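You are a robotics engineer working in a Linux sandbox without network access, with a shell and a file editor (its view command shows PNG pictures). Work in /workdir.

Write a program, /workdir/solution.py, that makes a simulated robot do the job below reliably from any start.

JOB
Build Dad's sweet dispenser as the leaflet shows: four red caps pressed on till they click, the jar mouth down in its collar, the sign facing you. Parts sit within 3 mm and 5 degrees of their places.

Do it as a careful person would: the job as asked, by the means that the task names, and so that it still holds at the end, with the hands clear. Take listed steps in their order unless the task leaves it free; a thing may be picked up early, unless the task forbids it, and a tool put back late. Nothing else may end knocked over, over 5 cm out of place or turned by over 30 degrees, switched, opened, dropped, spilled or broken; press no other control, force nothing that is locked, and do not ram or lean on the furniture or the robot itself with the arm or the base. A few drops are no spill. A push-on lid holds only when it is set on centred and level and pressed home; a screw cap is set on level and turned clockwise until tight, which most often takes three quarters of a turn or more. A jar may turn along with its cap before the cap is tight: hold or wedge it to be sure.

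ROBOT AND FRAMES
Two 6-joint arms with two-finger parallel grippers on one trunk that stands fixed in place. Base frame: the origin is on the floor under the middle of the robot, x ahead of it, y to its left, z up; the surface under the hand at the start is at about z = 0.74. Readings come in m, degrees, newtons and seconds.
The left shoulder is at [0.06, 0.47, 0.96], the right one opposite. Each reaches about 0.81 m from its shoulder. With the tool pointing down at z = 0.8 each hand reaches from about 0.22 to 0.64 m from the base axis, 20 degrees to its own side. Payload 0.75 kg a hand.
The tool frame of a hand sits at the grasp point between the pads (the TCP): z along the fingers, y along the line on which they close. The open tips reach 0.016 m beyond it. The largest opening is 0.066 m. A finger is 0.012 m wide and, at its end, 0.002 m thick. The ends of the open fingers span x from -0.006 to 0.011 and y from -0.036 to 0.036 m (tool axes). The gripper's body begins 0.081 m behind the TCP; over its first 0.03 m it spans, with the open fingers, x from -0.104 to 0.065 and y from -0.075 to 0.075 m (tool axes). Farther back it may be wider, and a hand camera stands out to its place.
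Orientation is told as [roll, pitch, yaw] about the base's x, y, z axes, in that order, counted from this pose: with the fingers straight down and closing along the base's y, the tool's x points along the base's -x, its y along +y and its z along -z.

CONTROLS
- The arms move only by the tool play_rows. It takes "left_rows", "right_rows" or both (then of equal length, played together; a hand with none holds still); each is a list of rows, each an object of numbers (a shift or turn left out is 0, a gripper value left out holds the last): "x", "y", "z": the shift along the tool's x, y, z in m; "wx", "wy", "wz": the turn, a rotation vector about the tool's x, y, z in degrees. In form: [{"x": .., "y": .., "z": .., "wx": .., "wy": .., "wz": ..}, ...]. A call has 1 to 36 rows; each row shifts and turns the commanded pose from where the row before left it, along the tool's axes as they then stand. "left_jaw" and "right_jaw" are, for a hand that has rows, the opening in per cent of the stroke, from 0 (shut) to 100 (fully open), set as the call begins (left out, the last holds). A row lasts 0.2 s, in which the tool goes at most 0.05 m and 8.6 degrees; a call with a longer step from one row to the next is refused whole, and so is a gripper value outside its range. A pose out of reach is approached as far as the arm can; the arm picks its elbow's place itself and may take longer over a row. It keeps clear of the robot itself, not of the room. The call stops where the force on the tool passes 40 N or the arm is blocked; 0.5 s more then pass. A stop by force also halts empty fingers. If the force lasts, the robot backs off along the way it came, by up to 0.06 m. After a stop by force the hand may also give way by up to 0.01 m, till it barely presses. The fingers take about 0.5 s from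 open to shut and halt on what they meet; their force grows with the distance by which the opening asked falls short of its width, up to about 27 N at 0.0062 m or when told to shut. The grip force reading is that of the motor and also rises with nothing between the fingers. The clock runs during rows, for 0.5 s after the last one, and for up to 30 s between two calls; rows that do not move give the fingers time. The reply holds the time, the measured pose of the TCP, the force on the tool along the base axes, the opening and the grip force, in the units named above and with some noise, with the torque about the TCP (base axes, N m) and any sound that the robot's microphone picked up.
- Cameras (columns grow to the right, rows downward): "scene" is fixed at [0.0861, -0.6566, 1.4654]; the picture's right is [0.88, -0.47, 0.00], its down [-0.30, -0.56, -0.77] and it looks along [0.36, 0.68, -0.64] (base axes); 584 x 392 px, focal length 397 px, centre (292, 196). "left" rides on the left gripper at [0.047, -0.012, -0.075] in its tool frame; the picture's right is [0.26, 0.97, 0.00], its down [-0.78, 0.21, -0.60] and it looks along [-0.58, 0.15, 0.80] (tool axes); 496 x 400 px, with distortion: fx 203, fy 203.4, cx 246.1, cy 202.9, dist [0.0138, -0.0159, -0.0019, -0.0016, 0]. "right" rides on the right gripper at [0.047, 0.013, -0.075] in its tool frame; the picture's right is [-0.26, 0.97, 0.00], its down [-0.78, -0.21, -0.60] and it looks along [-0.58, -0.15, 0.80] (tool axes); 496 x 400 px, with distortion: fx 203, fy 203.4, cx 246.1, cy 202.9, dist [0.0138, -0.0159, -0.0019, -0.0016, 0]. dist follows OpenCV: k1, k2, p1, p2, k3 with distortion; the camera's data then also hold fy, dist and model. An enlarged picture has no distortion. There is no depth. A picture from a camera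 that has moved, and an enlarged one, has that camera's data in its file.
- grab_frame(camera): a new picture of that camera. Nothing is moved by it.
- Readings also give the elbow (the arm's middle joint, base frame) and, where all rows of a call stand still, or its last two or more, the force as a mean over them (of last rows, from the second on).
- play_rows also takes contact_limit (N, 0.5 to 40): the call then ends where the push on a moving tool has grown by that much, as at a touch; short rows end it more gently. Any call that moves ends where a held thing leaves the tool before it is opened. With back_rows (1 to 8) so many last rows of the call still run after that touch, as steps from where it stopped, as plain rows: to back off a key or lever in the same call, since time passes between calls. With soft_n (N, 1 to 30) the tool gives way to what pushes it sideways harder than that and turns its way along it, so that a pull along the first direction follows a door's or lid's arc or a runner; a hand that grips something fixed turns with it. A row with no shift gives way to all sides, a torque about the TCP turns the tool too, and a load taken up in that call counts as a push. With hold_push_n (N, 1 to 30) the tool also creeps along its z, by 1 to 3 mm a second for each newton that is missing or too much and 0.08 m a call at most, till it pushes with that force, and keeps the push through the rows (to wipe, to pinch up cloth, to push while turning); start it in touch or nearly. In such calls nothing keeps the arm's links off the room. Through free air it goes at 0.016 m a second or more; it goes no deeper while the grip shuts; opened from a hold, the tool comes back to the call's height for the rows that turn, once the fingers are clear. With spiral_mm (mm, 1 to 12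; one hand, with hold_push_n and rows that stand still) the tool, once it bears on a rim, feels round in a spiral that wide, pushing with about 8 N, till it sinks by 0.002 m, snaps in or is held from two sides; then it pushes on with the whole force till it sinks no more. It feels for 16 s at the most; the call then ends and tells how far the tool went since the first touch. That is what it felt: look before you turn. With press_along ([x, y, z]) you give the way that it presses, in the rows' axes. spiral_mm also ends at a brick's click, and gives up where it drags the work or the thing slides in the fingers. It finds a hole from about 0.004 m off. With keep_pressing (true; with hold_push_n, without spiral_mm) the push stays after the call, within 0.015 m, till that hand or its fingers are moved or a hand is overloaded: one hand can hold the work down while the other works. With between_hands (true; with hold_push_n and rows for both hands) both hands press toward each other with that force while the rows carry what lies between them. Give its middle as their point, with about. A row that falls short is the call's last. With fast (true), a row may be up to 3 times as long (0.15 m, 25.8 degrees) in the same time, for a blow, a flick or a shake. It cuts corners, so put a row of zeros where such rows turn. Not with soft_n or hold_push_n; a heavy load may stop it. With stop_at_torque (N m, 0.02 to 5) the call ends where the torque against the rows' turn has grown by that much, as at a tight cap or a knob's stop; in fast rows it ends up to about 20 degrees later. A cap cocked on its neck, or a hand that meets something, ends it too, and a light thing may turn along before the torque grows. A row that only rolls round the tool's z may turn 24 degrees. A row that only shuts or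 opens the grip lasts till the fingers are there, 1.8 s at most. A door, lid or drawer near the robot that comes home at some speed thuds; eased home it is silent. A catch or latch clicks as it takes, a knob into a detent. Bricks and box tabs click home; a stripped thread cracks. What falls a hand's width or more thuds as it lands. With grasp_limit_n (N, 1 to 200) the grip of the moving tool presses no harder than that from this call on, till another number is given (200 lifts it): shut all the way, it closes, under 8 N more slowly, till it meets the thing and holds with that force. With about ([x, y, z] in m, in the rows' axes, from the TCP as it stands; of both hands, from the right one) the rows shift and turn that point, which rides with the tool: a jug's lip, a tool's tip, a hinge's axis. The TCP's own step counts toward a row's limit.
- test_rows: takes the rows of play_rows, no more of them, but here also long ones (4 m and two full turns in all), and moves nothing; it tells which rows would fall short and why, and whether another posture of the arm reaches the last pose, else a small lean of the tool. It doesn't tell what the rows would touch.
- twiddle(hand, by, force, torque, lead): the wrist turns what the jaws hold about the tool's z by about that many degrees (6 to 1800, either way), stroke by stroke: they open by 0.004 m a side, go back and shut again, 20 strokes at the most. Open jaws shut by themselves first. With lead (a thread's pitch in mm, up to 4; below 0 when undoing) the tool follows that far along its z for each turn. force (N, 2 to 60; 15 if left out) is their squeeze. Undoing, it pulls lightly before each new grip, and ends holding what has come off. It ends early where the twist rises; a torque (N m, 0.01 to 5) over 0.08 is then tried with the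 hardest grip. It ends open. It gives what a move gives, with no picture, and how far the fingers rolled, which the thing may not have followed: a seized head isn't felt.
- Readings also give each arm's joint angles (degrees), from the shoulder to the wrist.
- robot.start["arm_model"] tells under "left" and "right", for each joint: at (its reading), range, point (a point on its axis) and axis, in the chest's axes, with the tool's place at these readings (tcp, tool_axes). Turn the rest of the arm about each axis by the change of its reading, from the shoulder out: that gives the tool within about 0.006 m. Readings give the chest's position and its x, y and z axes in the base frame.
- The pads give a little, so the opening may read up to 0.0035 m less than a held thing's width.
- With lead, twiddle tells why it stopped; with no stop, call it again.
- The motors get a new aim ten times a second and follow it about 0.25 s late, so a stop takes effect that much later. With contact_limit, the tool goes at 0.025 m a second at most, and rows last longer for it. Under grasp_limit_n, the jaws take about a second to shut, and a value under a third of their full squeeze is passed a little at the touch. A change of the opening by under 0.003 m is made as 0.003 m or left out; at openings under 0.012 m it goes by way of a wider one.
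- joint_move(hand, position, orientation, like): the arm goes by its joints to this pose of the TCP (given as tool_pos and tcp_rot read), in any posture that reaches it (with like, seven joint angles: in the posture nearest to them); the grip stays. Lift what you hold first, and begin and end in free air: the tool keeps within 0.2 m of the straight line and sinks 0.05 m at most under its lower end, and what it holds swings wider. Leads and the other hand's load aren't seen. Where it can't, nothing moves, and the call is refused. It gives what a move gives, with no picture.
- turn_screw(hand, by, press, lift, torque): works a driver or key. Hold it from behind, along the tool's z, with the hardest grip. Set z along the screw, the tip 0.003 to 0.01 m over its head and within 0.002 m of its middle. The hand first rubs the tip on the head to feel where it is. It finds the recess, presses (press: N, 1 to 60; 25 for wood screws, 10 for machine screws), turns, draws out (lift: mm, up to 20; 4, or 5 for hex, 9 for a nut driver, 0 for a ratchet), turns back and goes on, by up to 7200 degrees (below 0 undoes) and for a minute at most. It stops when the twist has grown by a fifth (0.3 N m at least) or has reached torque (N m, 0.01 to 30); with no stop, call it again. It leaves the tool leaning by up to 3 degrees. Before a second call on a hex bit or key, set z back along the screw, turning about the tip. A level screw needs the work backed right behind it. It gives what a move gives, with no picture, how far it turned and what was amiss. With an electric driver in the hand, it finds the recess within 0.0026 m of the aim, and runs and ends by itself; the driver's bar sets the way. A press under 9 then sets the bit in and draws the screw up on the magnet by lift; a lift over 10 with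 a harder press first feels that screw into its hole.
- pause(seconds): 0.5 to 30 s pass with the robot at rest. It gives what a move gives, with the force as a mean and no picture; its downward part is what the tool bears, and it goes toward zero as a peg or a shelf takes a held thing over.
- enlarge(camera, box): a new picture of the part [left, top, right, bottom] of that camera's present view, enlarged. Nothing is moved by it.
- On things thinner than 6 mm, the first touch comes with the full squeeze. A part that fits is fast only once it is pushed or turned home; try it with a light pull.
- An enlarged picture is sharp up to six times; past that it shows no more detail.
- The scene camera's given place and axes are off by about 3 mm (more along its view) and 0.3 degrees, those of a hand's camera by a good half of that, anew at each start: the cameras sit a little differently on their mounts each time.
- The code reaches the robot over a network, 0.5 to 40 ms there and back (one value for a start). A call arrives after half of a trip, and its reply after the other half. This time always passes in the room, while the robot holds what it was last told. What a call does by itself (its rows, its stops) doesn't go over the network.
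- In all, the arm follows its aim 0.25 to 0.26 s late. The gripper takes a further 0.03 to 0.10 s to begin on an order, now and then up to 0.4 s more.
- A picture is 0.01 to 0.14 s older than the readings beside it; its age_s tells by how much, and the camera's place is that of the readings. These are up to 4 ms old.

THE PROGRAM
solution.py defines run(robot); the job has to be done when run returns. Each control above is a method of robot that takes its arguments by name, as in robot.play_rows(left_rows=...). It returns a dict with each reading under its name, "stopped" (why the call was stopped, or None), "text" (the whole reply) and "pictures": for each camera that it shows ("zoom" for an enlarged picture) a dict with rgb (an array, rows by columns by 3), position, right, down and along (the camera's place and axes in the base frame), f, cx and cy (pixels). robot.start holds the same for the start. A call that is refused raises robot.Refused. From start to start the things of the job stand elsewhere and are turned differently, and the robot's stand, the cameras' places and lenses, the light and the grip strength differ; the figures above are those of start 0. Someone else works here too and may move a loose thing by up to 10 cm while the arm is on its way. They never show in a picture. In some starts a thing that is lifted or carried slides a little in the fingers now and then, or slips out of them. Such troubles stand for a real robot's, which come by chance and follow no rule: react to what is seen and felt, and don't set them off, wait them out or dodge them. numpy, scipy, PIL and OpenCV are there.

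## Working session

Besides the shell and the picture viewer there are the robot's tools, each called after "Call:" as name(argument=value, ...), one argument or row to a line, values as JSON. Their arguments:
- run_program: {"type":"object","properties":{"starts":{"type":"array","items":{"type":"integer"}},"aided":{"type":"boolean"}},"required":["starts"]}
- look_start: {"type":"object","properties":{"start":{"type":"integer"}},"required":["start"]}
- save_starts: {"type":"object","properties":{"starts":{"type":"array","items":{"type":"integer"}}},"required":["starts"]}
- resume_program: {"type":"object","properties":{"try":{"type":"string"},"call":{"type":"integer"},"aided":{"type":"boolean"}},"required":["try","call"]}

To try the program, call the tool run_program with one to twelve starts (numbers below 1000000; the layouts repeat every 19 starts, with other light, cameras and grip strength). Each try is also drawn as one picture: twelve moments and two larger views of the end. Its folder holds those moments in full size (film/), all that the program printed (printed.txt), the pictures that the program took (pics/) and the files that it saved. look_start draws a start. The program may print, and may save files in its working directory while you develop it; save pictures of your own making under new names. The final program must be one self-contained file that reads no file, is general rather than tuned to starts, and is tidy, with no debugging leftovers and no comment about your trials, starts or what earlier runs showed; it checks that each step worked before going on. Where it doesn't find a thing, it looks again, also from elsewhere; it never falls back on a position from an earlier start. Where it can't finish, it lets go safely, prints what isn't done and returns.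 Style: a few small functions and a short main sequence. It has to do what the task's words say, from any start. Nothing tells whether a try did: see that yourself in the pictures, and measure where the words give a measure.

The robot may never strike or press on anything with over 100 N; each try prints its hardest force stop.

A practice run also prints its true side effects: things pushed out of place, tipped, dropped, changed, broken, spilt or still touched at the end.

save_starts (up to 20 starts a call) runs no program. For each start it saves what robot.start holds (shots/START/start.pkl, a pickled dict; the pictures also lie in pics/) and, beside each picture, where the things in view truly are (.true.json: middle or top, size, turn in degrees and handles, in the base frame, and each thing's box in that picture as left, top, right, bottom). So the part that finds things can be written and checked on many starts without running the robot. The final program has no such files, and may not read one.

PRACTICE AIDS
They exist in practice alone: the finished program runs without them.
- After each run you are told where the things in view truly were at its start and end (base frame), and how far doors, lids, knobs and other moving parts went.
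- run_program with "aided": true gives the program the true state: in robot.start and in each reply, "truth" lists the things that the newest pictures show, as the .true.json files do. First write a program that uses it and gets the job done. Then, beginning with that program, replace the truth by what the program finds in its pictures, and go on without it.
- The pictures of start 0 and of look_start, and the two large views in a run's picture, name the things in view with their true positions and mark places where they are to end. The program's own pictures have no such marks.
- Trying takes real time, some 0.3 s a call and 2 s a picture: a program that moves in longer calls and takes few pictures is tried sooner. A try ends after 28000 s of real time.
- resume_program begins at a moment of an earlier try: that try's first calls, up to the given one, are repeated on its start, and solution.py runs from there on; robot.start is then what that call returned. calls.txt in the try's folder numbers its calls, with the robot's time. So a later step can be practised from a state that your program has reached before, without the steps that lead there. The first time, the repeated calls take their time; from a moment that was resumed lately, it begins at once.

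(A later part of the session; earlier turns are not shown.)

```bash
cd /workdir && cat src/p2_kit.py src/p3_arm.py
```

```text
# ------------------------------------------------------------------------------------ the kit
# Each part's frame is that of the finished dispenser: x to the right, y to the back, z up.

TABLE, TRAY_FLOOR, BASE_THICK, RACK_DEPTH = 740.0, 6.0, 30.0, 12.0
BOTH = (-1, 1)
OAK, PINE, BIRCH, GLASS = (0.33, -0.3, 0.28), (0.22, -0.31, 0.26), (0.1, -0.17, 0.2), (-0.2, 0.03, 0.2)
TEAL, RED, GREY = (-0.65, 0.08, 0.4), (0.95, -0.06, 0.45), (0.03, 0.03, 0.19)


class Kind:
    """What is known of one sort of part.

    tint, patches: its colour, and points of its body that show it.
    grips: (point, closing axis, width) for the pads.
    twins: turns about z that leave it the same.
    depth: how far it goes into its seat.
    """

    def __init__(self, shape, tint, patches, grips=(), twins=(0,), depth=0.0, clear=False):
        self.shape, self.tint, self.patches = shape, tint, np.array(patches, float)
        self.grips, self.twins, self.depth, self.clear = grips, twins, depth, clear

    def colour(self, logs):
        """How well pixels, given as logarithms, have this kind's tint: (red - green, blue - green, tolerance)."""
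        if self.tint is None:
            return np.ones(logs.shape[:-1], np.float32)
        off = np.hypot(logs[..., 0] - logs[..., 1] - self.tint[0], logs[..., 2] - logs[..., 1] - self.tint[1])
        return np.exp(-(off / self.tint[2]) ** 4)


class Thing(Node):
    """A part, the base or a tray. A part has a seat, given from the base."""

    def __init__(self, name, kind, seat=None):
        super().__init__()
        self.name, self.kind, self.shape, self.seat = name, kind, kind.shape, seat
        self.grips_tried = []

    @property
    def corners(self):
        return apply(self.pose, self.shape.corners)

    @property
    def middle(self):
        return apply(self.pose, self.shape.middle)


class Seat(Node):
    """Where a part goes, on the base or a tray: how deep it goes in there, and the kind of thing that takes it.

    A sheet that is well into deep grooves is left to glide down the rest of them.
    """

    def __init__(self, local, parent, depth, host):
        super().__init__(local, parent)
        self.depth, self.host, self.glide = depth, host, 28.0 if depth > 50 else 0.0

    @property
    def handover(self):
        """The pose at which the hand lets go."""
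        return raised(self.pose, self.glide)


def peg(radius, tip, low, high, x, y):
    return lathe([(radius, low), (radius, high - 2.3), (tip, high)], (x, y, 0), sides=16)


def grips_round(height, width):
    return [((0, 0, height), pose(turn=Z * yaw)[:3, 0], width) for yaw in range(0, 180, 15)]


def sheet(half_width, height, tint, twins, depth, clear=False):
    return Kind(Shape([box(half_width, 2, (0, height))]), tint, box(half_width - 8, 0.1, (22, height - 8)),
                [((x, 0, height - 13), Y, 4) for x in (0, -11, 11)], twins, depth, clear)


def tray(fittings, slots):
    rim = [box(150, (s * 141, s * 145), (0, 14)) for s in BOTH] + [box((s * 146, s * 150), 145, (0, 14)) for s in BOTH]
    patches = [(x, y, TRAY_FLOOR) for x in span(130, 65) for y in span(125, 62)]
    return Kind(Shape([box(150, 145, (0, TRAY_FLOOR))] + rim + fittings, slots, step=4.1), BIRCH, patches)


ANY_TURN = tuple(range(0, 360, 15))
BASE = Kind(Shape([box(100, 85, (-28, 0))] + [peg(3.7, 2.9, 0, 9.5, 0, y) for y in (5, 45)],
                  [box((s * 34 - 9.5, s * 34 + 9.5), (-17.5, 67.5), (-12, 0)) for s in BOTH]
                  + [rod(23.8, -5, 0, (0, -51, 0)), box((40.5, 91.5), (-64.5, -59.5), (-10, 0))]),
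            OAK, box(75, 65, (0, 0)), [((0, y, -4), X, 49) for y in (15, 0, 30)] + [((0, 5, 9.5), a, 7.4) for _, a, _ in grips_round(0, 0)])
CHUTE = Kind(Shape([np.array([(x, y, z) for x in (-24, 24) for y, z in ((-42, 0), (42, 0), (42, 37.8), (-42, 12))])]),
             TEAL, box(15, 32, (8, 10)), [((0, y, z), X, 48) for y, z in ((8, 12), (24, 23), (-25, 11))], depth=9.5)
BOARD = Kind(Shape([box(8.9, 41.9, (0, 112))] + [peg(3, 1.9, 112, 132.5, 0, 20 * s) for s in BOTH],
                   [box((3.7, 8.9), (s * 31.65, s * 36.75), (52, 112)) for s in BOTH] + [box(8.9, 5.7, (81, 112))]),
             PINE, box(3, 25, (30, 95)), [((0, 0, 72), X, 17.8)], depth=12)
DRUM = Kind(Shape([rod(23, -23.8, 23.8, axis=0), rod(4.9, -46, 48, axis=0, sides=16),
                   lathe([(14, 48), (16, 50), (16, 59), (14, 61)], axis=0)]),
            RED, box((52, 57), 5, 5), [((x, 0, 0), Y, 46) for x in (4, -4, 12)], depth=49)
PANE = sheet(29.5, 59.5, None, (0, 180), 60, clear=True)
PANEL = sheet(29.5, 59.5, TEAL, (0, 180), 60)
SIGN = sheet(25, 46, GREY, (0,), 10)
PLATE = Kind(Shape([box(46, 42, (0, 11.9)), rod(28.5, 11.9, 26)],
                   [rod(24.4, 11.9, 26), rod(18, 0, 11.9)] + [rod(3.85, 0, 11.9, (34 * a, 20 * b, 0), sides=16) for a in BOTH for b in BOTH]),
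             PINE, box(38, 34, (11, 11)), grips_round(20, 57), (0, 180), 20.5)
CAP = Kind(Shape([lathe([(8, 0), (8, 12), (7.8, 12.9), (7.2, 13.7), (5.7, 14.8), (2.7, 15.8), (0, 16)], sides=24)]),
           RED, box(3, 3, (5, 11)), grips_round(10.5, 16), ANY_TURN, 8.6)
JAR = Kind(Shape([np.vstack([rounded(25.1, 25.1, 9.1, 95), rounded(27, 27, 11, 92.4), rounded(27, 27, 11, 28.7), rod(22.6, 16.2, 16.2)]),
                  rod(22.6, 0, 16.2)]),
           GLASS, box(14, 14, (40, 80)), [((0, 0, 74), a, 54) for a in (X, Y)], (0, 90, 180, 270), 14, clear=True)
DISH = Kind(Shape([lathe([(20.8, 0), (27, 17)])], [lathe([(20, 1.4), (26.6, 17)])]),
            GREY, box(12, 12, (5, 12)), grips_round(16.5, 53), ANY_TURN, 5)
WOODWORK_TRAY = tray([box((-121, -10), (16.5, 123.5), (6, 17.5))] + [box((x - 4.8, x + 4.8), (-89, -63), (6, 38)) for x in (11, 80)],
                     [box((x - 9.5, x + 9.5), (27.5, 112.5), (10, 17.5)) for x in (-100, -30)]
                     + [box((x - 4.8, x + 4.8), (-81.7, -70.3), (28, 38)) for x in (11, 80)])
FITTINGS_TRAY = tray([box(135, (93, 117), (6, 22))],
                     [box((x - half, x + half), (102.4, 107.6), (10, 22)) for x, half in ((-92, 26), (0, 30.5), (92, 30.5))])
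SHEETS = (PANEL, SIGN, PANE)
WOODWORK, FITTINGS = (BOARD, DRUM, CHUTE, DISH), SHEETS + (PLATE, CAP, JAR)
HOSTS = {DRUM: BOARD, PANE: BOARD, PANEL: BOARD, PLATE: BOARD, CAP: BOARD, JAR: PLATE}
RACK_SLOTS = {BOARD: [(-100, 70, 10), (-30, 70, 10)], DRUM: [(45.5, -76, 33)],
              PANE: [(92, 105, 10), (0, 105, 10)], PANEL: [(0, 105, 10), (92, 105, 10)], SIGN: [(-92, 105, 10)]}


def leaflet_parts():
    """The parts in the order of the leaflet's steps."""
    caps = [Thing("cap %d" % (k + 1), CAP, flat(x, y, 111.9)) for k, (x, y) in enumerate(((-34, 45), (-34, 5), (34, 45), (34, 5)))]
    return [Thing("chute", CHUTE, flat(0, 25, 0)), Thing("right side board", BOARD, flat(34, 25, -12, 180)),
            Thing("left side board", BOARD, flat(-34, 25, -12)), Thing("drum", DRUM, flat(0, 25, 73.9)),
            Thing("acrylic pane", PANE, flat(0, -9.2, 40)), Thing("back panel", PANEL, flat(0, 59.2, 40)),
            Thing("top plate", PLATE, flat(0, 25, 100)), *caps, Thing("jar", JAR, flat(0, 25, 111.9)),
            Thing("dish", DISH, flat(0, -51, -5)), Thing("sign", SIGN, flat(66, -62, -10))]

# ------------------------------------------------------------------------------------ arms

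LINKS = [((0, 0, 0), Z), ((0, 0, 0), Y), ((60, 0, 300), Y), ((0, 0, 0), Z), ((0, 0, 300), Y), ((0, 0, 0), Z)]
UPPER_ARM, FOREARM, HAND = np.hypot(60, 300), 300.0, 199.7
JOINT_LOW, JOINT_HIGH = np.array([-150, -60, 33, -150, 15, -170]), np.array([150, 80, 160, 150, 121, 170])
SLACK = np.array([0.28, 0.7, 0.4, 0, 0, 0.2])
STIFFNESS = np.array([43, 265, 227, 28, 40, 20]) * 1000 * np.pi / 180
DOWN = pose(turn=(0, 180, 0))
FULL_GAP, PAD_GIVE, FINEST = 66.0, 3.7, 5.0
PAD, TIP = np.array([3.0, 0, 11]), np.array([3.0, 0, 16])


class Stuck(Exception):
    """A step that cannot be done as planned; it may name a thing that has to be looked for."""

    def __init__(self, why, thing=None):
        super().__init__(why)
        self.thing = thing


def frames(joints):
    """Poses of the six joints and of the tool, from the shoulder."""
    T, out = np.eye(4), []
    for (shift, axis), turn in zip(LINKS, joints):
        T = T @ pose(shift, axis * turn)
        out.append(T)
    return out + [T @ pose((0, 0, HAND))]


def joints_for(T):
    """Joint angles for a tool pose given from the shoulder; out of reach the arm comes out straight."""
    wrist = T[:3, 3] - HAND * T[:3, 2]
    d = np.clip(norm(wrist), 50, UPPER_ARM + FOREARM - 1e-6)
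    waist, crook = np.degrees(np.arctan2(wrist[1], wrist[0])), np.degrees(np.arctan2(60, 300))
    upper = angle(wrist, Z) - np.degrees(np.arccos((UPPER_ARM**2 + d**2 - FOREARM**2) / (2 * UPPER_ARM * d)))
    bend = np.degrees(np.arccos((d**2 - UPPER_ARM**2 - FOREARM**2) / (2 * UPPER_ARM * FOREARM)))
    R = (pose(turn=Z * waist) @ pose(turn=Y * (upper + bend)))[:3, :3].T @ T[:3, :3]
    hand = np.degrees([np.arctan2(R[1, 2], R[0, 2]), np.arccos(np.clip(R[2, 2], -1, 1)), np.arctan2(R[2, 1], -R[2, 0])])
    return np.r_[waist, upper - crook, bend + crook, hand]


def finger_corners(side):
    """One finger with its pad at y = 0."""
    rings = [box((-1.5, 8.4), (0, 1.5), (16, 16)), box((-22, 21), (5.5, 22.5), (-40, -40)),
             box(27, (6, 27), (-57, -50)), box(18, (6, 27), (-75, -75))]
    return np.vstack(rings) * [1, side, 1]


FINGERS = {side: Shape([finger_corners(side)], step=6) for side in (-1, 1)}
PALM = Shape([box(28, 75, (-102, -76)), box((28, 66), 30, (-102, -70)), box((-125, -28), 24, (-142, -95)),
              box(36, 45, (-215, -102))], step=14)
LOWER_ARM = Shape([box(36, 40, (0, 325))], step=25)
TRUNK = Solid(box((0, 175), 600, (0, 836)))


def fingers(T, gap):
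    """Shapes and poses of the fingers of a tool at T."""
    return [(FINGERS[side], T @ pose((0, side * gap / 2, 0))) for side in BOTH]


def camera_pose(picture):
    T = np.eye(4)
    T[:3, :3] = Rotation.from_matrix(np.c_[picture["right"], picture["down"], picture["along"]]).as_matrix()
    T[:3, 3] = 1000 * np.asarray(picture["position"])
    return T


def rows_through(T, poses):
    """Rows from a pose through further ones, as finely as the robot takes them, and the pose at which they end."""
    rows = []
    for end in poses:
        step = six(inv(T) @ end)
        step = np.r_[step[:3].round(1), step[3:].round(2)]
        rows.append(dict(zip(("x", "y", "z", "wx", "wy", "wz"), (step / np.repeat([1000, 1], 3)).round(4).tolist())))
        T = T @ from_six(step)
    return rows, T


def in_steps(start, end, pace):
    """Joint vectors from after start to end, with the tool going at most pace mm from one to the next."""
    count, excess = 0, 2
    while excess > 1:
        count = int(count * excess) + 1
        path = [start + (end - start) * k / count for k in range(count + 1)]
        poses = [frames(q)[-1] for q in path]
        steps = np.array([six(inv(A) @ B) for A, B in zip(poses, poses[1:])])
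        excess = max(norm(steps[:, :3]).max() / pace, norm(steps[:, 3:]).max() / min(8.2, pace / 2.5))
    return path[1:]


class Arm(Node):
    """One arm. Its pose is where the tool truly is: the readings, put right by the errors found so far.

    The errors are offsets of the joints, of the camera's mount and of the shoulder, six values each.
    A joint trails its command by its droop, and by its slack to the side from which it came.
    """

    ERROR_SPREAD = np.array([1.5, 1.5, 1.5, 5, 5, 5, 2, 2, 2, 0.2, 0.2, 0.2, 6, 6, 6, 0.3, 0.3, 0.3])

    def __init__(self, robot, name):
        super().__init__()
        self.robot, self.name, self.side = robot, name, 1 if name == "left" else -1
        self.shoulder = pose((60, 470 * self.side, 960))
        self.errors, self.other, self.spare = np.zeros(18), None, np.eye(4)
        self.watching, self.creeping, self.sounds = False, False, []
        self.load, self.grip, self.hold = None, None, Node(pose(PAD), self)
        self.read(robot.start)
        self.command, self.goal = self.told_joints, self.told_joints
        self.droop, self.slack, self.heading = np.zeros(6), SLACK, np.zeros(6)
        self.lens = robot.start["pictures"][name]
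        self.mount = inv(self.told) @ camera_pose(self.lens)

    def read(self, reply):
        T = pose(1000 * np.array(reply[self.name + "_tool_pos"]))
        T[:3, :3] = Rotation.from_euler("xyz", reply[self.name + "_tcp_rot"], degrees=True).as_matrix()
        self.reply, self.gap = reply, 1000 * reply[self.name + "_finger_gap"]
        self.set_told(T @ DOWN)

    def set_errors(self, errors):
        self.errors = errors
        self.set_told(self.told)

    def set_told(self, told):
        self.told, self.told_joints = told, joints_for(inv(self.shoulder) @ told)
        self.joints = self.told_joints + self.errors[:6]
        self.root = self.shoulder @ from_six(self.errors[12:])
        self.local = self.tool_at(self.joints)

    @property
    def eye(self):
        """The camera's pose in the tool's frame."""
        return from_six(self.errors[6:12]) @ self.mount

    def camera_for(self, told_joints, errors):
        tool = self.shoulder @ from_six(errors[12:]) @ frames(told_joints + errors[:6])[-1]
        return tool @ from_six(errors[6:12]) @ self.mount

    def tool_at(self, joints):
        return self.root @ frames(joints)[-1]

    def solve(self, T):
        return joints_for(inv(self.root) @ T)

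    def room(self, T):
        """How far the joints are from their limits, the elbow's being the stretched arm, and the palm from the trunk."""
        joints = self.solve(T) - self.errors[:6]
        palm = apply(self.shoulder @ frames(joints)[-1], PALM.points)
        return min((joints - JOINT_LOW).min(), (JOINT_HIGH - joints).min(), TRUNK.distance(palm).min())

    def body(self, joints, gap):
        """Shapes and poses of the fingers, the palm and the forearm."""
        links = frames(joints)
        T = self.root @ links[-1]
        return fingers(T, gap) + [(PALM, T), (LOWER_ARM, self.root @ links[3])]

    @property
    def clicked(self):
        """Whether the part last picked has clicked home, and has not popped off again."""
        return bool(self.sounds) and self.sounds[-1] != "pop"

    @property
    def holds(self):
        """Whether the load is still between the pads."""
        return self.load is not None and self.gap > min(self.grip.width - PAD_GIVE, 0.7 * self.grip.width)

    @property
    def carried(self):
        """The load's pose in the tool's frame."""
        return self.hold.local @ self.load.local

    @property
    def bound_for(self):
        """The pose at which the last command would leave the tool if nothing held it back."""
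        return self.tool_at(self.goal + self.errors[:6])

    def jacobian(self, point):
        """How a point on the tool shifts, and the tool turns, for each degree of each joint."""
        links = [self.root @ T for T in frames(self.joints)]
        axes = [(T[:3, :3] @ axis, T[:3, 3]) for T, (_, axis) in zip(links, LINKS)]
        return np.array([np.r_[np.radians(np.cross(axis, point - at)), axis] for axis, at in axes]).T

    def call(self, control, **arguments):
        try:
            return control(**arguments)
        except self.robot.Refused as refusal:
            self.goal = self.told_joints
            raise Stuck("a call for the %s arm was refused: %s" % (self.name, refusal))

    def play(self, commands, **options):
        """Send the arm through these commanded joint angles, one set a row."""
        self.watching, self.creeping, held = False, False, self.holds
        for some in (commands[first:first + 36] for first in range(0, len(commands), 36)):
            rows, end = rows_through(frames(self.command)[-1] @ self.spare, [frames(q)[-1] for q in some])
            self.read(self.call(self.robot.play_rows, **{self.name + "_rows": rows}, **options))
            self.command, self.spare = some[-1], inv(frames(some[-1])[-1]) @ end
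            self.sounds += re.findall(r"\b(snap|click|pop)\b", self.reply["text"])
            if self.reply["stopped"]:
                self.command, self.goal, self.heading = self.told_joints, self.told_joints, np.zeros(6)
                raise Stuck("the %s arm was stopped: %s" % (self.name, self.reply["stopped"]))
            if held and not self.holds:
                self.goal = self.told_joints
                raise Stuck("the %s has slipped out of the fingers" % self.load.name)

    def commands_for(self, path, pace):
        """Commands that take the arm through a list of joint vectors, at most pace mm a row."""
        commands, self.heading = [self.command], np.zeros(6)
        for end in (q - self.errors[:6] for q in path):
            moves = np.abs(end - self.goal) > 0.03
            self.heading = np.where(moves, np.sign(end - self.goal), self.heading)
            lead = np.where(moves, self.droop + self.slack * self.heading, commands[-1] - self.goal)
            commands += in_steps(self.command, self.goal + lead, 40) if len(commands) == 1 else []
            commands += in_steps(commands[-1], end + lead, pace)
            self.goal = end
        return commands[1:]

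    def follow(self, path, pace, free=True):
        """Go through a list of joint vectors and come to rest. In free air, learn from where the arm ends."""
        far, commands = np.abs(path[-1] - self.joints).max() > 4, self.commands_for(path, pace)
        self.play(commands + commands[-1:] * (4 if pace > 20 else 2))
        if free:
            self.learn(far)

    def learn(self, far=False):
        """Learn how the joints trail, and count further moves from where the arm has got to. For free air only."""
        lag = self.command - self.told_joints - self.droop
        surprise = lag - np.where(self.heading != 0, self.slack * self.heading, np.clip(lag, -self.slack, self.slack))
        slack = np.clip(self.slack + (not far) * 0.3 * surprise * self.heading, 0.6 * SLACK, 1.8 * SLACK)
        droop = self.droop + surprise * (1 if far else np.where(SLACK > 0, 0.3, 0.5))
        self.slack, self.droop = slack, np.clip(droop, -3, 3)
        self.command = self.command - (droop - self.droop)
        self.goal = np.where(SLACK > 0, self.told_joints, self.command - self.droop)

    def slide(self, T, pace=15.0, free=True):
        """Go straight to a tool pose."""
        start = self.bound_for
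        step = six(inv(start) @ T)
        count = int(max(norm(step[:3]) / 15, norm(step[3:]) / 6)) + 1
        self.follow([self.solve(between(start, T, (k + 1) / count)) for k in range(count)], pace, free)

    def creep(self, point, step, sweeps, level):
        """Shift a point on the tool a little and turn the tool (six values), sweeping it about by one (x, y) a row.

        The wrist and the sinking shoulder do this, as the other joints stick when they turn back; those join in
        only to keep the tool level.
        """
        J, start, move = self.jacobian(point), self.command.copy(), np.zeros(6)
        if not self.creeping:
            start[:3] -= (0.6 * self.slack * np.where(np.arange(6) == 1, 2 * np.minimum(self.heading, 0), self.heading))[:3]
        ways, joints = (range(6), range(6)) if level else ([0, 1, 2, 5], [1, 3, 4, 5])
        move[joints] = np.linalg.solve(J[np.ix_(ways, joints)], step[ways])
        path = np.linspace(start, start + move, len(sweeps))
        path[:, 3:] += sweeps @ np.linalg.inv(J[[0, 1, 5], 3:])[:, :2].T
        self.play(list(path) + [start + move] * 2)
        self.goal, self.creeping = np.where(SLACK > 0, self.told_joints, self.command - self.droop), True

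    def press(self, T, point, force):
        """Aim at a tool pose, and so far beyond it that a point which is held back pushes with this force."""
        self.follow([self.solve(T) + force @ np.degrees(self.jacobian(point)[:3]) / STIFFNESS], 4, False)

    def relax(self):
        """Stop pressing on whatever holds the arm back."""
        self.play(in_steps(self.command, self.told_joints + self.droop, 15) + [self.told_joints + self.droop] * 2)
        self.goal, self.heading = self.told_joints, np.zeros(6)

    def jaw(self, gap):
        self.play([self.command] * 3, **{self.name + "_jaw": float(np.clip(100 * gap / FULL_GAP, 0, 100))})

    def picture(self, points=None, margin=1.15):
        """An enlarged picture of the hand's camera that holds these points, with at most FINEST pixels a mm."""
        size, centre = np.array(self.lens["rgb"].shape[1::-1], float), np.array([self.lens["cx"], self.lens["cy"]])
        low, high = np.zeros(2), size
        if points is not None:
            P = apply(inv(self.pose @ self.eye), points)
            pixels = np.clip(self.lens["f"] * P[:, :2] / np.maximum(P[:, 2:], 10) + centre, 0, size)
            least = max(1 / 6, self.lens["f"] / (FINEST * max(P[:, 2].min(), 10)))
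            half = size / 2 * min(max((margin * np.ptp(pixels, axis=0) / size).max(), least), 1)
            middle = np.clip((pixels.min(0) + pixels.max(0)) / 2, half, size - half)
            low, high = middle - half, middle + half
        data = self.call(self.robot.enlarge, camera=self.name, box=np.r_[low, high].round(1).tolist())["pictures"]["zoom"]
        self.set_told(camera_pose(data) @ inv(self.mount))
        return View(data, self)
```

```bash
cd /workdir && cat src/p4_see.py src/p6_grip.py
```

```text
# ------------------------------------------------------------------------------------ pictures

HEADINGS, TRUST = 12, 20


class View(Node):
    """A picture without distortion from a hand's camera; its pose is the camera's."""

    def __init__(self, data, arm):
        super().__init__(arm.pose @ arm.eye)
        self.rgb, self.f, self.centre = data["rgb"], data["f"], np.array([data["cx"], data["cy"]]) - 0.5
        self.size, self.told_joints = np.array(self.rgb.shape[1::-1]), arm.told_joints
        self.fingers = [(shape, inv(self.pose) @ T) for shape, T in fingers(arm.pose, arm.gap)]
        self.other_arm = [(shape, inv(self.pose) @ T) for shape, T in arm.other.body(arm.other.joints, arm.other.gap)]
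        self.logs = np.log(cv2.GaussianBlur(self.rgb.astype(np.float32), (0, 0), 1.5) + 6)
        self.tone = cv2.GaussianBlur(np.sqrt(self.rgb.astype(np.float32)) * 16, (0, 0), 0.8)

    def project(self, points):
        """Pixels of points that are given in the camera's frame."""
        return self.f * points[..., :2] / np.maximum(points[..., 2:], 1.0) + self.centre

    def inside(self, pixels, margin=3):
        return ((pixels > margin) & (pixels < self.size - 1 - margin)).all(-1)

    def normals(self, points, along):
        """Unit normals of edges in the picture, and their pixels for each mm of length."""
        tangent = self.project(points + 0.1 * along) - self.project(points - 0.1 * along)
        size = norm(tangent) + 1e-9
        return tangent[:, ::-1] * [1, -1] / size[:, None], size / 0.2

    def shows(self, points, blockers):
        """Which points of the camera's frame are hidden neither by a finger nor by one of these things."""
        seen = self.inside(self.project(points)) & (points[:, 2] > 10)
        covers = [(shape, T, 1.0) for shape, T in self.fingers] + [(shape, T, 2.5) for shape, T in self.other_arm]
        covers += [(t.shape, inv(self.pose) @ t.pose, -0.3 if t.seat is not None else -2.5) for t in blockers]
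        for shape, T, grow in covers:
            middle = apply(T, shape.middle)
            near = seen & (norm(np.cross(points, middle)) < (shape.radius + 2) * norm(points))
            if near.any():
                seen[near] = ~shape.hides(inv(T)[:3, 3], apply(inv(T), points[near]), grow)
        return seen

    def edges_near(self, pixels, normals, reach):
        """Offsets and strengths of the colour steps across each pixel."""
        s = np.arange(-reach - 2, reach + 2.1, 1.0)
        profile = 0
        for t in (-2, -1, 0, 1, 2):
            at = ((pixels + t * normals[:, ::-1] * [1, -1])[:, None] + s[:, None] * normals[:, None]).astype(np.float32)
            profile = profile + cv2.remap(self.tone, at[..., 0], at[..., 1], cv2.INTER_LINEAR, None, cv2.BORDER_REPLICATE)
        step = norm(profile[:, 2:] - profile[:, :-2]) / 10
        left, mid, right = step[:, :-2], step[:, 1:-1], step[:, 2:]
        offsets = s[2:-2] + np.clip(0.5 * (right - left) / np.maximum(2 * mid - left - right, 1e-6), -1, 1)
        return offsets, np.where((mid > left) & (mid >= right) & (mid > 1.5), mid, 0)

    def edge_maps(self, spread):
        """For each heading, how strong an edge of that heading lies within spread pixels."""
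        gx, gy = cv2.Sobel(self.tone, -1, 1, 0) / 8, cv2.Sobel(self.tone, -1, 0, 1) / 8
        xx, yy, xy = [cv2.GaussianBlur(g.sum(2), (0, 0), 1.0) for g in (gx * gx, gy * gy, gx * gy)]
        power, heading = np.sqrt(np.hypot(xx - yy, 2 * xy)), np.arctan2(2 * xy, xx - yy) / 2
        power = np.maximum(power - 1, 0)
        disc = cv2.getStructuringElement(cv2.MORPH_ELLIPSE, (2 * int(spread) + 1,) * 2)
        maps = [cv2.dilate(power / (power + 3) * np.cos(heading - k * np.pi / HEADINGS) ** 16, disc) for k in range(HEADINGS)]
        return np.array([cv2.GaussianBlur(m, (0, 0), 0.3 + spread / 2) for m in maps])

    def tinted(self, thing):
        """How well the picture has a thing's colour where it stands."""
        pixels = self.project(apply(inv(self.pose) @ thing.pose, thing.kind.patches))
        u, v = pixels[self.inside(pixels)].round().astype(int).T
        return thing.kind.colour(self.logs[v, u]).sum() / max(len(u), 1)

    def finger_mask(self):
        mask = np.zeros(self.rgb.shape[:2], np.uint8)
        for shape, T in self.fingers:
            points = apply(T, np.vstack([shape.points, shape.corners]))
            pixels = np.clip(self.project(points[points[:, 2] > 5]), -2e4, 2e4)
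            cv2.fillConvexPoly(mask, cv2.convexHull(pixels.astype(np.int32)), 1)
        return mask > 0


class Edges:
    """The points on a thing's edges that a view shows."""

    def __init__(self, view, thing, others):
        self.view, self.thing = view, thing
        C = inv(view.pose) @ thing.pose
        ids = thing.shape.outline(inv(C)[:3, 3])
        blockers = [t for t in others if t is not thing and t.local is not None and not t.kind.clear]
        self.ids = ids[view.shows(apply(C, thing.shape.points[ids]), blockers)]
        self.shown = len(self.ids) / max(len(ids), 1)

    def measure(self, blur):
        """Offsets to the nearest edges of the picture, their weights, and their gradients in the room."""
        view, shape = self.view, self.thing.shape
        C = inv(view.pose) @ self.thing.pose
        P = apply(C, shape.points[self.ids])
        normals, scale = view.normals(P, shape.along[self.ids] @ C[:3, :3].T)
        self.pixels = view.project(P)
        offsets, strength = view.edges_near(self.pixels, normals, int(2.2 * blur + 2))
        merit = strength / (strength + 4) * np.exp(-offsets**2 / (2 * blur**2))
        best = (np.arange(len(P)), merit.argmax(1))
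        self.share = np.minimum(shape.length[self.ids] * scale, 8) / 8
        self.support = np.clip(((strength * np.exp(-offsets**2 / 2.5)).max(1) - 1.3) / 2.2, 0, 1)
        gradient = np.c_[normals, -(normals * P[:, :2]).sum(1) / P[:, 2]] * view.f / P[:, 2:]
        return offsets[best], merit[best] * self.share, gradient @ view.pose[:3, :3].T


def agreement(edges):
    """The part of these model edges that the pictures bear out."""
    edges = [e for e in edges if len(e.ids) >= 5]
    for e in edges:
        e.measure(1.2)
    return float(sum((e.support * e.share).sum() for e in edges) / (sum(e.share.sum() for e in edges) + 1))


def fit(views, things, loose, others=(), blurs=(5, 4, 3, 2, 1.5, 1.2, 1.2)):
    """Move the loose nodes (node: six spreads) until the things' edges lie on those of the views.

    One thing in one view counts as TRUST measurements at most, as its errors go together. Gives the agreement.
    """
    nodes, moved = list(loose), np.zeros(6 * len(loose))
    stiffness = np.concatenate([1 / np.square(loose[n]) for n in nodes])
    for stage, blur in enumerate(blurs):
        if stage % 3 == 0:
            edges = [Edges(v, t, list(others) or things) for v in views for t in things]
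        H, g = np.diag(stiffness), -stiffness * moved
        for e in (e for e in edges if len(e.ids) >= 5):
            offsets, weights, gradient = e.measure(blur)
            points, J = apply(e.thing.pose, e.thing.shape.points[e.ids]), np.zeros((len(offsets), len(g)))
            for k, node in enumerate(nodes):
                sign, T = (node in e.thing.chain()) - (node is e.view), node.pose
                if sign:
                    lever = np.radians(np.cross(points - T[:3, 3], gradient))
                    J[:, 6 * k:6 * k + 6] = sign * np.c_[gradient @ T[:3, :3], lever @ T[:3, :3]]
            weights = weights / max(1.0, weights.sum() / TRUST) / max(1.0, blur / 1.5) ** 2
            H, g = H + J.T @ (J * weights[:, None]), g + J.T @ (weights * offsets)
        step = np.linalg.solve(H, g)
        moved += step
        for k, node in enumerate(nodes):
            node.local = node.local @ from_six(step[6 * k:6 * k + 6])
    return agreement(edges)


def rank_poses(view, thing, turns, shifts, spread, count):
    """The poses, each one of the turns moved by one of the shifts, that suit the picture best."""
    maps, hidden, colour = view.edge_maps(spread), view.finger_mask(), thing.kind.colour(view.logs)
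    shape, moves, found = thing.shape, (shifts @ view.pose[:3, :3]).astype(np.float32), []

    def mean_at(values, points, weights, moves):
        pixels = view.project(points.astype(np.float32)[None] + moves[:, None]) + 0.5
        u, v = [np.clip(pixels[..., k], 0, view.size[k] - 1).astype(int) for k in (0, 1)]
        seen = (view.inside(pixels) & ~hidden[v, u]) * weights
        return (values(v, u) * seen).sum(1) / np.maximum(seen.sum(1), 0.6 * weights.sum())

    for T in turns:
        C = inv(view.pose) @ T
        tinted = mean_at(lambda v, u: colour[v, u], apply(C, thing.kind.patches), np.ones(len(thing.kind.patches)), moves)
        kept = np.flatnonzero(tinted > 0.25)
        if len(kept):
            ids = shape.outline(inv(C)[:3, 3] - shifts[kept].mean(0) @ T[:3, :3], 160)
            P = apply(C, shape.points[ids])
            normals, scale = view.normals(P + moves[kept].mean(0), shape.along[ids] @ C[:3, :3].T)
            heading = np.round(np.arctan2(normals[:, 1], normals[:, 0]) * HEADINGS / np.pi).astype(int) % HEADINGS
            score = mean_at(lambda v, u: maps[heading, v, u], P, shape.length[ids] * scale, moves[kept]) * (0.4 + 0.6 * tinted[kept])
            found += [(score[k], pose(shifts[kept[k]]) @ T) for k in np.argsort(-score)[:2]]
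    return [T for _, T in sorted(found, key=lambda f: -f[0])[:count]]


def best_fit(view, thing, poses, spreads, others=()):
    """Fit a thing from each of these poses and leave it at the best; gives its agreement."""
    results = [(0.0, thing.local)]
    for T in poses:
        thing.put(T, thing.parent)
        results.append((fit([view], [thing], {thing: spreads}, others), thing.local))
    best, thing.local = max(results, key=lambda r: r[0])
    return best


def grid(reach, step):
    return np.array([(x, y, 0) for x in span(reach, step) for y in span(reach, step)], float)

# ------------------------------------------------------------------------------------ planning grips

HOVER = 20.0


class Grip:
    """A way to hold a part: the tool's pose in the part's frame, and the part's width between the pads."""

    def __init__(self, tool, width, rank):
        self.tool, self.width, self.rank = tool, width, rank


def all_grips(thing):
    """The grips on a thing that leave room for the hand; those that were tried before rank lower."""
    grips = []
    for rank, (point, axis, width) in enumerate(thing.kind.grips):
        for closing, lean in itertools.product((np.array(axis), -np.array(axis)), range(-50, 51, 10)):
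            T = pose(point)
            T[:3, :3] = np.c_[np.cross(closing, -Z), closing, -Z]
            tool = T @ pose(turn=Y * lean) @ pose(-PAD)
            aloft, body = raised(tool, 1000), [(thing.shape, pose(Z * 1000))]
            room = min(clearance([(PALM, aloft)], body, 15) / 15, clearance(fingers(aloft, width + 9), body, 4) / 4)
            tried = sum(norm(six(inv(tool) @ other)) < 16 for other in thing.grips_tried)
            if room > 0.3:
                grips.append(Grip(tool, width, (len(thing.kind.grips) < 9) * 0.2 * rank + 4 * (1 - room) ** 2 + 2 * tried))
    return grips


def stand_off(thing, T, tool):
    """How far to draw back along the tool until the tips are well above a thing that stands at T."""
    return (apply(T, thing.shape.corners)[:, 2].max() + 22 - apply(tool, TIP)[2]) / max(-tool[2, 2], 0.6)


def strain(arm, tools, easy=62):
    """What these tool poses cost in lean and in stretch of the arm; infinite out of reach."""
    joints = [arm.solve(T) - arm.errors[:6] for T in tools]
    room, elbow = min(arm.room(T) for T in tools), min(q[2] for q in joints)
    if room < 3 or max(np.abs(q - joints[0]).max() for q in joints) > 60:
        return np.inf
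    return (angle(tools[0][:3, 2], -Z) / 30) ** 2 + (max(0, easy - elbow) / 14) ** 2 + (max(0, 12 - room) / 8) ** 2


class Station:
    """Equally good poses at which a part is taken or left, and what that costs an arm with some grip."""

    def __init__(self, bench, thing, poses, lift, slack, easy=62):
        self.thing, self.poses, self.lift, self.slack, self.easy = thing, poses, lift, slack, easy
        self.standing, self.strains, self.crowdings = bench.standing([thing]), {}, {}

    def gap(self, grip):
        return min(FULL_GAP, grip.width + self.slack)

    def tools(self, grip, T):
        tool = T @ grip.tool
        return [tool, raised(tool, self.lift), backed(tool, stand_off(self.thing, T, tool))]

    def options(self, arm, grip):
        """(strain, key, pose) for each pose, the easiest first."""
        options = []
        for T in self.poses:
            tool = T @ grip.tool
            key = (arm, (tool.round(2) + 0.0).tobytes())
            if key not in self.strains:
                self.strains[key] = strain(arm, self.tools(grip, T), self.easy) if tool[2, 2] < -0.55 else np.inf
            options.append((self.strains[key], key, T))
        return sorted(options, key=lambda option: option[0])

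    def crowding(self, arm, grip, T):
        tool, lifted, away = self.tools(grip, T)
        cost = 0.0
        for at in (tool, between(tool, away, 0.4), away, lifted):
            body = arm.body(arm.solve(at), FULL_GAP if at is away else self.gap(grip))
            for shapes, wanted in ((body[:2], min(5, self.slack / 2 - 0.5)), (body[2:], 15)):
                share = clearance(shapes, self.standing, wanted) / wanted
                if share < 0.3:
                    return np.inf
                cost = max(cost, 4 * (1 - share) ** 2)
        return cost

    def cost(self, arm, grip, limit):
        """The least cost under the limit, and the pose that has it."""
        best = (limit, None)
        for cost, key, T in self.options(arm, grip):
            if cost < best[0]:
                if key not in self.crowdings:
                    self.crowdings[key] = self.crowding(arm, grip, T)
                if cost + self.crowdings[key] < best[0]:
                    best = (cost + self.crowdings[key], T)
        return best


class Move:
    """One pick and put: which arm, which grip, and the part's pose at the end, which may be that of a seat."""

    def __init__(self, cost, arm=None, grip=None, target=None):
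        self.cost, self.arm, self.grip, self.target = cost, arm, grip, target
        self.part, self.seat = None, None


def best_move(arms, source, station, grips, limit=np.inf):
    """The cheapest move from one station (none for a part in hand) to another that costs less than the limit."""
    options, best = [], Move(limit)
    for arm, grip in itertools.product(arms, grips):
        least = grip.rank + (source.options(arm, grip)[0][0] if source else 0)
        if least < limit:
            options.append((least + station.options(arm, grip)[0][0], arm, grip))
    for least, arm, grip in sorted(options, key=lambda option: option[0]):
        if least >= best.cost:
            break
        put, target = station.cost(arm, grip, best.cost - grip.rank)
        if target is not None:
            take, start = source.cost(arm, grip, best.cost - grip.rank - put) if source else (0, target)
            if start is not None:
                best = Move(take + put + grip.rank, arm, grip, target)
    return best


def free_spots(bench, part, shunned):
    """Poses at which a part can be put down with room round it, and well away from the shunned things.

    They are well spread, and those between the arms come first.
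    """
    shape, standing, places, spots = part.shape, bench.standing([part]), [], []
    foot = shape.corners[shape.corners[:, 2] < shape.corners[:, 2].min() + 12] * [1, 1, 0]
    wide, front = np.vstack([foot + 5 * np.sign(foot), foot / 2]), max(t.corners[:, 0].min() for t in bench.trays)
    for offset, yaw in itertools.product(grid(378, 18), (0, 90, 180, 270)[:4 // len(part.kind.twins) or 1]):
        if -90 < offset[1] < 180:
            T = flat(*apply(bench.base.pose, offset)[:2], 0, yaw_of(bench.base.pose) + yaw)
            floors, under = bench.floor(apply(T, wide)), apply(flat(*offset, yaw), wide) - Z
            firm = BASE.shape.holds(under).all() if floors[0] == TABLE + BASE_THICK else apply(T, wide)[:, 0].min() > front
            if firm and np.ptp(floors) == 0 and all(norm(T[:2, 3] - t.middle[:2]) > t.shape.radius + 85 for t in shunned):
                places.append(raised(T, floors[0] - shape.corners[:, 2].min()))
    for T in sorted(places, key=lambda T: max(norm(T[:2, 3] - arm.shoulder[:2, 3]) for arm in bench.arms)):
        apart = all(norm(six(inv(spot) @ T)) > 17 + len(spots) for spot in spots)
        if apart and len(spots) < 48 and clearance([(shape, raised(T, 7))], standing, 6.5) > 6:
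            spots.append(T)
    return spots


def plan_move(bench, part, regrip=False, shunned=()):
    """The next move of a part: to its seat, or else to a spot or a slot from which another grip takes it there.

    With things to shun it only goes to a spot away from them. None if there is no such move.
    """
    holders, grips, seats = [arm for arm in bench.arms if arm.load is part], all_grips(part), bench.seats(part)
    arms, firsts = holders or bench.arms, [Grip(inv(arm.carried), arm.grip.width, 0) for arm in holders] or grips
    source = None if holders else Station(bench, part, [part.pose], 35, 16)
    places = Station(bench, part, [seat.handover for seat in seats], seats[0].depth - seats[0].glide + HOVER, 8, 85)
    best = Move(np.inf) if shunned else best_move(arms, source, places, firsts)
    best.cost += 100 * (regrip and bool(holders))
    if best.cost > 9:
        tips = [apply(T, shape.corners)[:, 2].min() for arm in holders for shape, T in fingers(inv(arm.carried), arm.gap)]
        drop = max([0] + [part.shape.corners[:, 2].min() + 3.5 - tip for tip in tips])
        seats += bench.slots(part)
        slots = [slot.pose for slot in bench.slots(part) if all(norm(t.pose[:3, 3] - slot.pose[:3, 3]) > 9 for t in bench.riding(slot.parent))]
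        for spot in slots + ([] if part.kind in SHEETS else free_spots(bench, part, shunned)):
            station = Station(bench, part, [spot], HOVER + RACK_DEPTH, 16)
            above = Station(bench, part, [raised(spot, drop)], HOVER, 16) if drop else station
            first = best_move(arms, source, above, firsts, best.cost - 4)
            second = best_move(bench.arms, station, places, grips, best.cost - 4 - first.cost) if first.arm else first
            if second.arm:
                best, best.cost = first, first.cost + second.cost + 4
    if best.arm:
        best.part, best.seat = part, next((seat for seat in seats if np.allclose(seat.handover, best.target)), None)
        return best


def plan_room(bench, part):
    """The move that takes away a loose neighbour which keeps the hands from a part."""
    others = [t for t in bench.loose() if t.local is not None and t.kind not in SHEETS + (DRUM,) and t is not part]
    near = [t for t in others if norm(t.middle - part.middle) < 140 and not any(arm.load for arm in bench.arms)]
    for other in sorted(near, key=lambda t: norm(t.middle[:2] - part.middle[:2])):
        place, other.local = other.local, None
        helps = plan_move(bench, part)
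        other.local = place
        move = helps and plan_move(bench, other, shunned=(part, bench.base))
        if move:
            return move
    raise Stuck("no grip takes the %s to its place" % part.name)


def base_goal(bench):
    """The base's pose at the front of the mat, square to the trays, and the middle of the gap between them."""
    left, right = [apply(tray.pose, (150 * side, -145, 0)) for tray, side in zip(bench.trays, (1, -1))]
    middle, play = (left + right) / 2, max(0, (left[1] - right[1]) / 2 - 113)
    yaw = np.mean([yaw_of(tray.pose) for tray in bench.trays])
    y = np.clip(15, middle[1] - play, middle[1] + play)
    return flat(max(365, middle[0] + 30), y, TABLE + BASE_THICK, yaw), middle[1]
```

```bash
cd /workdir && cat cl.sh res.sh && ls runs/047_start122 runs/044_start104 && cat dev/harness.py && cat build.py && head -c 1500 shots/0/pics/*scene*.true.json
```

```text
#!/bin/bash
# compact log: cl.sh RUN [from] [to] ; creeps on one line
./lg.sh $1 "${4:-align|lower| gap}" | awk -v a=${2:-0} -v b=${3:-99999} '{n=substr($1,2)+0; if($1 ~ /^#/) cur=n} cur<a||cur>b{next} /creep/{gsub(/[\[\]]/," "); printf "%s|%.0f,%.0f,%s ",$3,$4,$5,$6; c=1; next} {if(c) print ""; c=0; print}' | sed -E 's/-0\.? /0 /g; s/-0,/0,/g; s/\. / /g'
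#!/bin/bash
# res.sh RUNDIR TAG : make solution.py resume from that state; prints the call number
S=${1##*start}; sed "s#^RESUME=None#RESUME=(\"/workdir/runs/$1/state_$2.pkl\",$S)#" dev/full.py > solution.py; grep "== state $2 " runs/$1/log.txt
runs/044_start104:
calls.txt
film
film.png
log.txt
moves.txt
pics
printed.txt
solution.py
state_acrylic_pane.pkl
state_back_panel.pkl
state_base.pkl
state_cap_1.pkl
state_cap_2.pkl
state_cap_3.pkl
state_cap_4.pkl
state_chute.pkl
state_dish.pkl
state_drum.pkl
state_jar.pkl
state_left_side_board.pkl
state_review.pkl
state_right_side_board.pkl
state_sign.pkl
state_survey.pkl
state_top_plate.pkl
v

runs/047_start122:
calls.txt
film
film.png
pics
printed.txt
solution.py
import pickle,time,os,sys,traceback
import numpy as np, cv2
import core
from core import *
np.set_printoptions(precision=1,suppress=True,linewidth=200)
class Rec:
    def __init__(s,robot):
        s.robot=robot; s.start=robot.start; s.Refused=robot.Refused; s.n=0; s.truth={}; s.note(robot.start); s.log=[]
    def note(s,r):
        tr=r.get('truth')
        if tr: s.truth=tr['things'] if isinstance(tr,dict) else tr
    def __getattr__(s,n):
        if n.startswith('__'): raise AttributeError(n)
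        def f(**k):
            r=getattr(s.robot,n)(**k); s.n+=1; s.note(r); return r
        return f
_log=None
def log(*a):
    global _log
    if _log is None or _log.name!=os.path.abspath('log.txt'): _log=open(os.path.abspath('log.txt'),'a')
    print(*a,file=_log,flush=True)
def overlay(view,things,others=None,scale=1):
    im=cv2.resize(np.clip(255*(view.rgb/255.)**.8,0,255).astype('u1'),None,fx=scale,fy=scale,interpolation=cv2.INTER_CUBIC)
    for t in things:
        e=Edges(view,t,others or things)
        if len(e.ids)<5: continue
        e.measure(1.2)
        for p,a in zip(e.pixels,e.support): cv2.circle(im,tuple(np.round((p+0.5)*scale*16-8).astype(int)),9,(0,255,0) if a>0.5 else (255,0,255),-1,cv2.LINE_AA,4)
    return im
# ---- logging of notes, views, checkpoints
VIEWS=[]; CUR={}
def install_hooks(R,b,keep=True):
    os.makedirs('v',exist_ok=True); CUR.update(R=R,b=b,view=None)
    def flush():
        while VIEWS:
            v=VIEWS.pop(); ts=[]
            for t in b.known():
                n=Thing(t.name,t.kind); n.put(CUR['poses'].get(t.name,t.pose)); ts.append(n)
            cv2.imwrite('v/%03d.jpg'%v.n,np.hstack([np.clip(255*(v.rgb/255.)**.8,0,255).astype('u1'),overlay(v,ts)])[...,::-1],[1,92])
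            if keep: pickle.dump(dict(tag=str(v.n),arm=v.hand,rgb=v.rgb,f=v.f,centre=v.centre,pose=v.pose,fingers=[T for _,T in v.fingers],other=[T for _,T in v.other_arm],truth=v.truth,tool=v.tool,gap=v.gap,prior=v.prior,post={t.name:t.pose for t in ts},load=v.load),open('v/%03d.pkl'%v.n,'wb'))
    CUR['flush']=flush; CUR['poses']={}
    if not hasattr(Arm,'_pic'): Arm._pic,Arm._play=Arm.picture,Arm.play
    def pic(a,*x,**k):
        v=Arm._pic(a,*x,**k); v.n,v.hand,v.truth,v.tool,v.gap=R.n,a.name,R.truth,a.pose,a.gap; v.prior={t.name:t.pose for t in b.known()}; v.load=a.load and a.load.name; VIEWS.append(v); return v
    def play(a,*x,**k):
        flush(); p0=a.pose
        try: Arm._play(a,*x,**k)
        finally:
            g=a.bound_for; print('#%d %s rows %d want'%(R.n,a.name[0],len(x[0])),(g-p0)[:3,3],'miss',(a.pose-g)[:3,3],'dq',a.told_joints-a.goal,'lag',a.command-a.told_joints,'h',''.join('-0+'[int(h)+1] for h in a.heading),'droop',a.droop,'slack',a.slack[:3],'gap %.1f'%a.gap,'F',np.array(a.reply[a.name+'_contact_force']),k or '',file=open('moves.txt','a'))
        extra=[l for l in a.reply['text'].split('\n') if not l.startswith(('time','left','right','chest','stops so far'))]
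        if any(extra): log('#%d TEXT'%R.n,*extra)
    Arm.picture,Arm.play=pic,play
    core.note=lambda *a:log('#%d'%R.n,*[np.round(x,1) if isinstance(x,(float,np.floating)) else x for x in a])
def save_state(tag):
    R,b=CUR['R'],CUR['b']; CUR['flush'](); nodes=[b.base]+b.trays+b.parts+b.arms+[a.hold for a in b.arms]
    st=dict(n=R.n,nodes=[(n.local,nodes.index(n.parent) if n.parent else None) for n in nodes],arms=[(a.errors,(a.command,a.droop,a.goal,a.heading,a.slack),a.mount,{k:v for k,v in a.lens.items()},nodes.index(a.load) if a.load else None,a.told,a.gap) for a in b.arms])
    pickle.dump(st,open('state_%s.pkl'%tag,'wb')); log('== state',tag,'call',R.n,'time',b.arms[0].reply['time'],b.arms[1].reply['time'],'cpu %.0f'%time.process_time())
def load_state(R,fn,start):
    st=pickle.load(open(fn,'rb')); R.n=st['n']; real=R.start; R.start=pickle.load(open(f'/workdir/shots/{start%19}/start.pkl','rb')); b=Bench(R); R.start=real
    nodes=[b.base]+b.trays+b.parts+b.arms+[a.hold for a in b.arms]
    for n,(l,p) in zip(nodes,st['nodes']): n.local,n.parent=l,None if p is None else nodes[p]
    for a,(e,aim,m,lens,ld,told,gap) in zip(b.arms,st['arms']):
        a.errors,(a.command,a.droop,a.goal,a.heading,a.slack),a.mount,a.lens,a.load,a.gap=e,(*aim,SLACK)[:5],m,lens,None if ld is None else nodes[ld],gap; a.set_told(told)
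        if 'left_tool_pos' in real: a.read(real)
    for p in b.parts:
        if p.parent is None and p.local is not None:
            for s in b.slots(p):
                if norm(six(inv(s.pose)@p.pose))<9: p.put(s.pose,s.parent); break
    return b
import glob,sys,re
src=''.join(open(f).read() for f in sorted(glob.glob('/workdir/src/p*.py')))
open('/workdir/dev/core.py','w').write(src)
if 'final' in sys.argv:
    src=src.replace('def note(*words):\n    pass\n\n\n','')
    src=''.join(l for l in src.splitlines(True) if not re.match(r'\s*note\(',l) and not l.rstrip().endswith('# note'))
    open('/workdir/solution.py','w').write(src)
print(src.count('\n'),'lines')
{"time_s": 0.0, "things": [{"name": "oak dispenser base", "centre": [0.556, 0.034, 0.759], "size": [0.2, 0.17, 0.039], "yaw": -95.0, "tilt": 0, "foot_top_z": [0.74, 0.779], "box": [280, 170, 369, 236]}, {"name": "sweet chute", "centre": [0.545, 0.225, 0.765], "size": [0.048, 0.084, 0.038], "yaw": -90.0, "tilt": 0, "foot_top_z": [0.746, 0.784], "box": [271, 151, 303, 176]}, {"name": "grooved side board", "centre": [0.545, 0.34, 0.816], "size": [0.018, 0.084, 0.132], "yaw": -90.0, "tilt": 0, "foot_top_z": [0.75, 0.882], "box": [257, 112, 283, 152]}, {"name": "grooved side board", "centre": [0.545, 0.41, 0.816], "size": [0.018, 0.084, 0.132], "yaw": -90.0, "tilt": 0, "foot_top_z": [0.75, 0.882], "box": [247, 103, 273, 138]}, {"name": "dosing drum", "centre": [0.399, 0.257, 0.773], "size": [0.107, 0.046, 0.046], "yaw": -90.0, "tilt": 9, "foot_top_z": [0.747, 0.799], "box": [232, 158, 250, 183]}, {"name": "dispenser panel", "centre": [0.57, -0.27, 0.78], "size": [0.059, 0.004, 0.06], "yaw": -91.0, "tilt": 0, "foot_top_z": [0.75, 0.809], "box": [391, 250, 412, 284]}, {"name": "acrylic pane", "centre": [0.567, -0.362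, 0.78], "size": [0.059, 0.004, 0.06], "yaw": -91.0, "tilt": 0, "foot_top_z": [0.75, 0.809], "box": [418, 282, 443, 316]}, {"name": "collared top plate", "centre": [0.385, -0.237, 0.759], "size": [0.092, 0.084, 0.026], "yaw": -4.0, "tilt": 0, "foot_top_z": [0.746, 0.772], "box": [294, 275, 350, 323]}, {"name": "upturned glass jar", "centre": [0.375, -0.371, 0.793], "size
```

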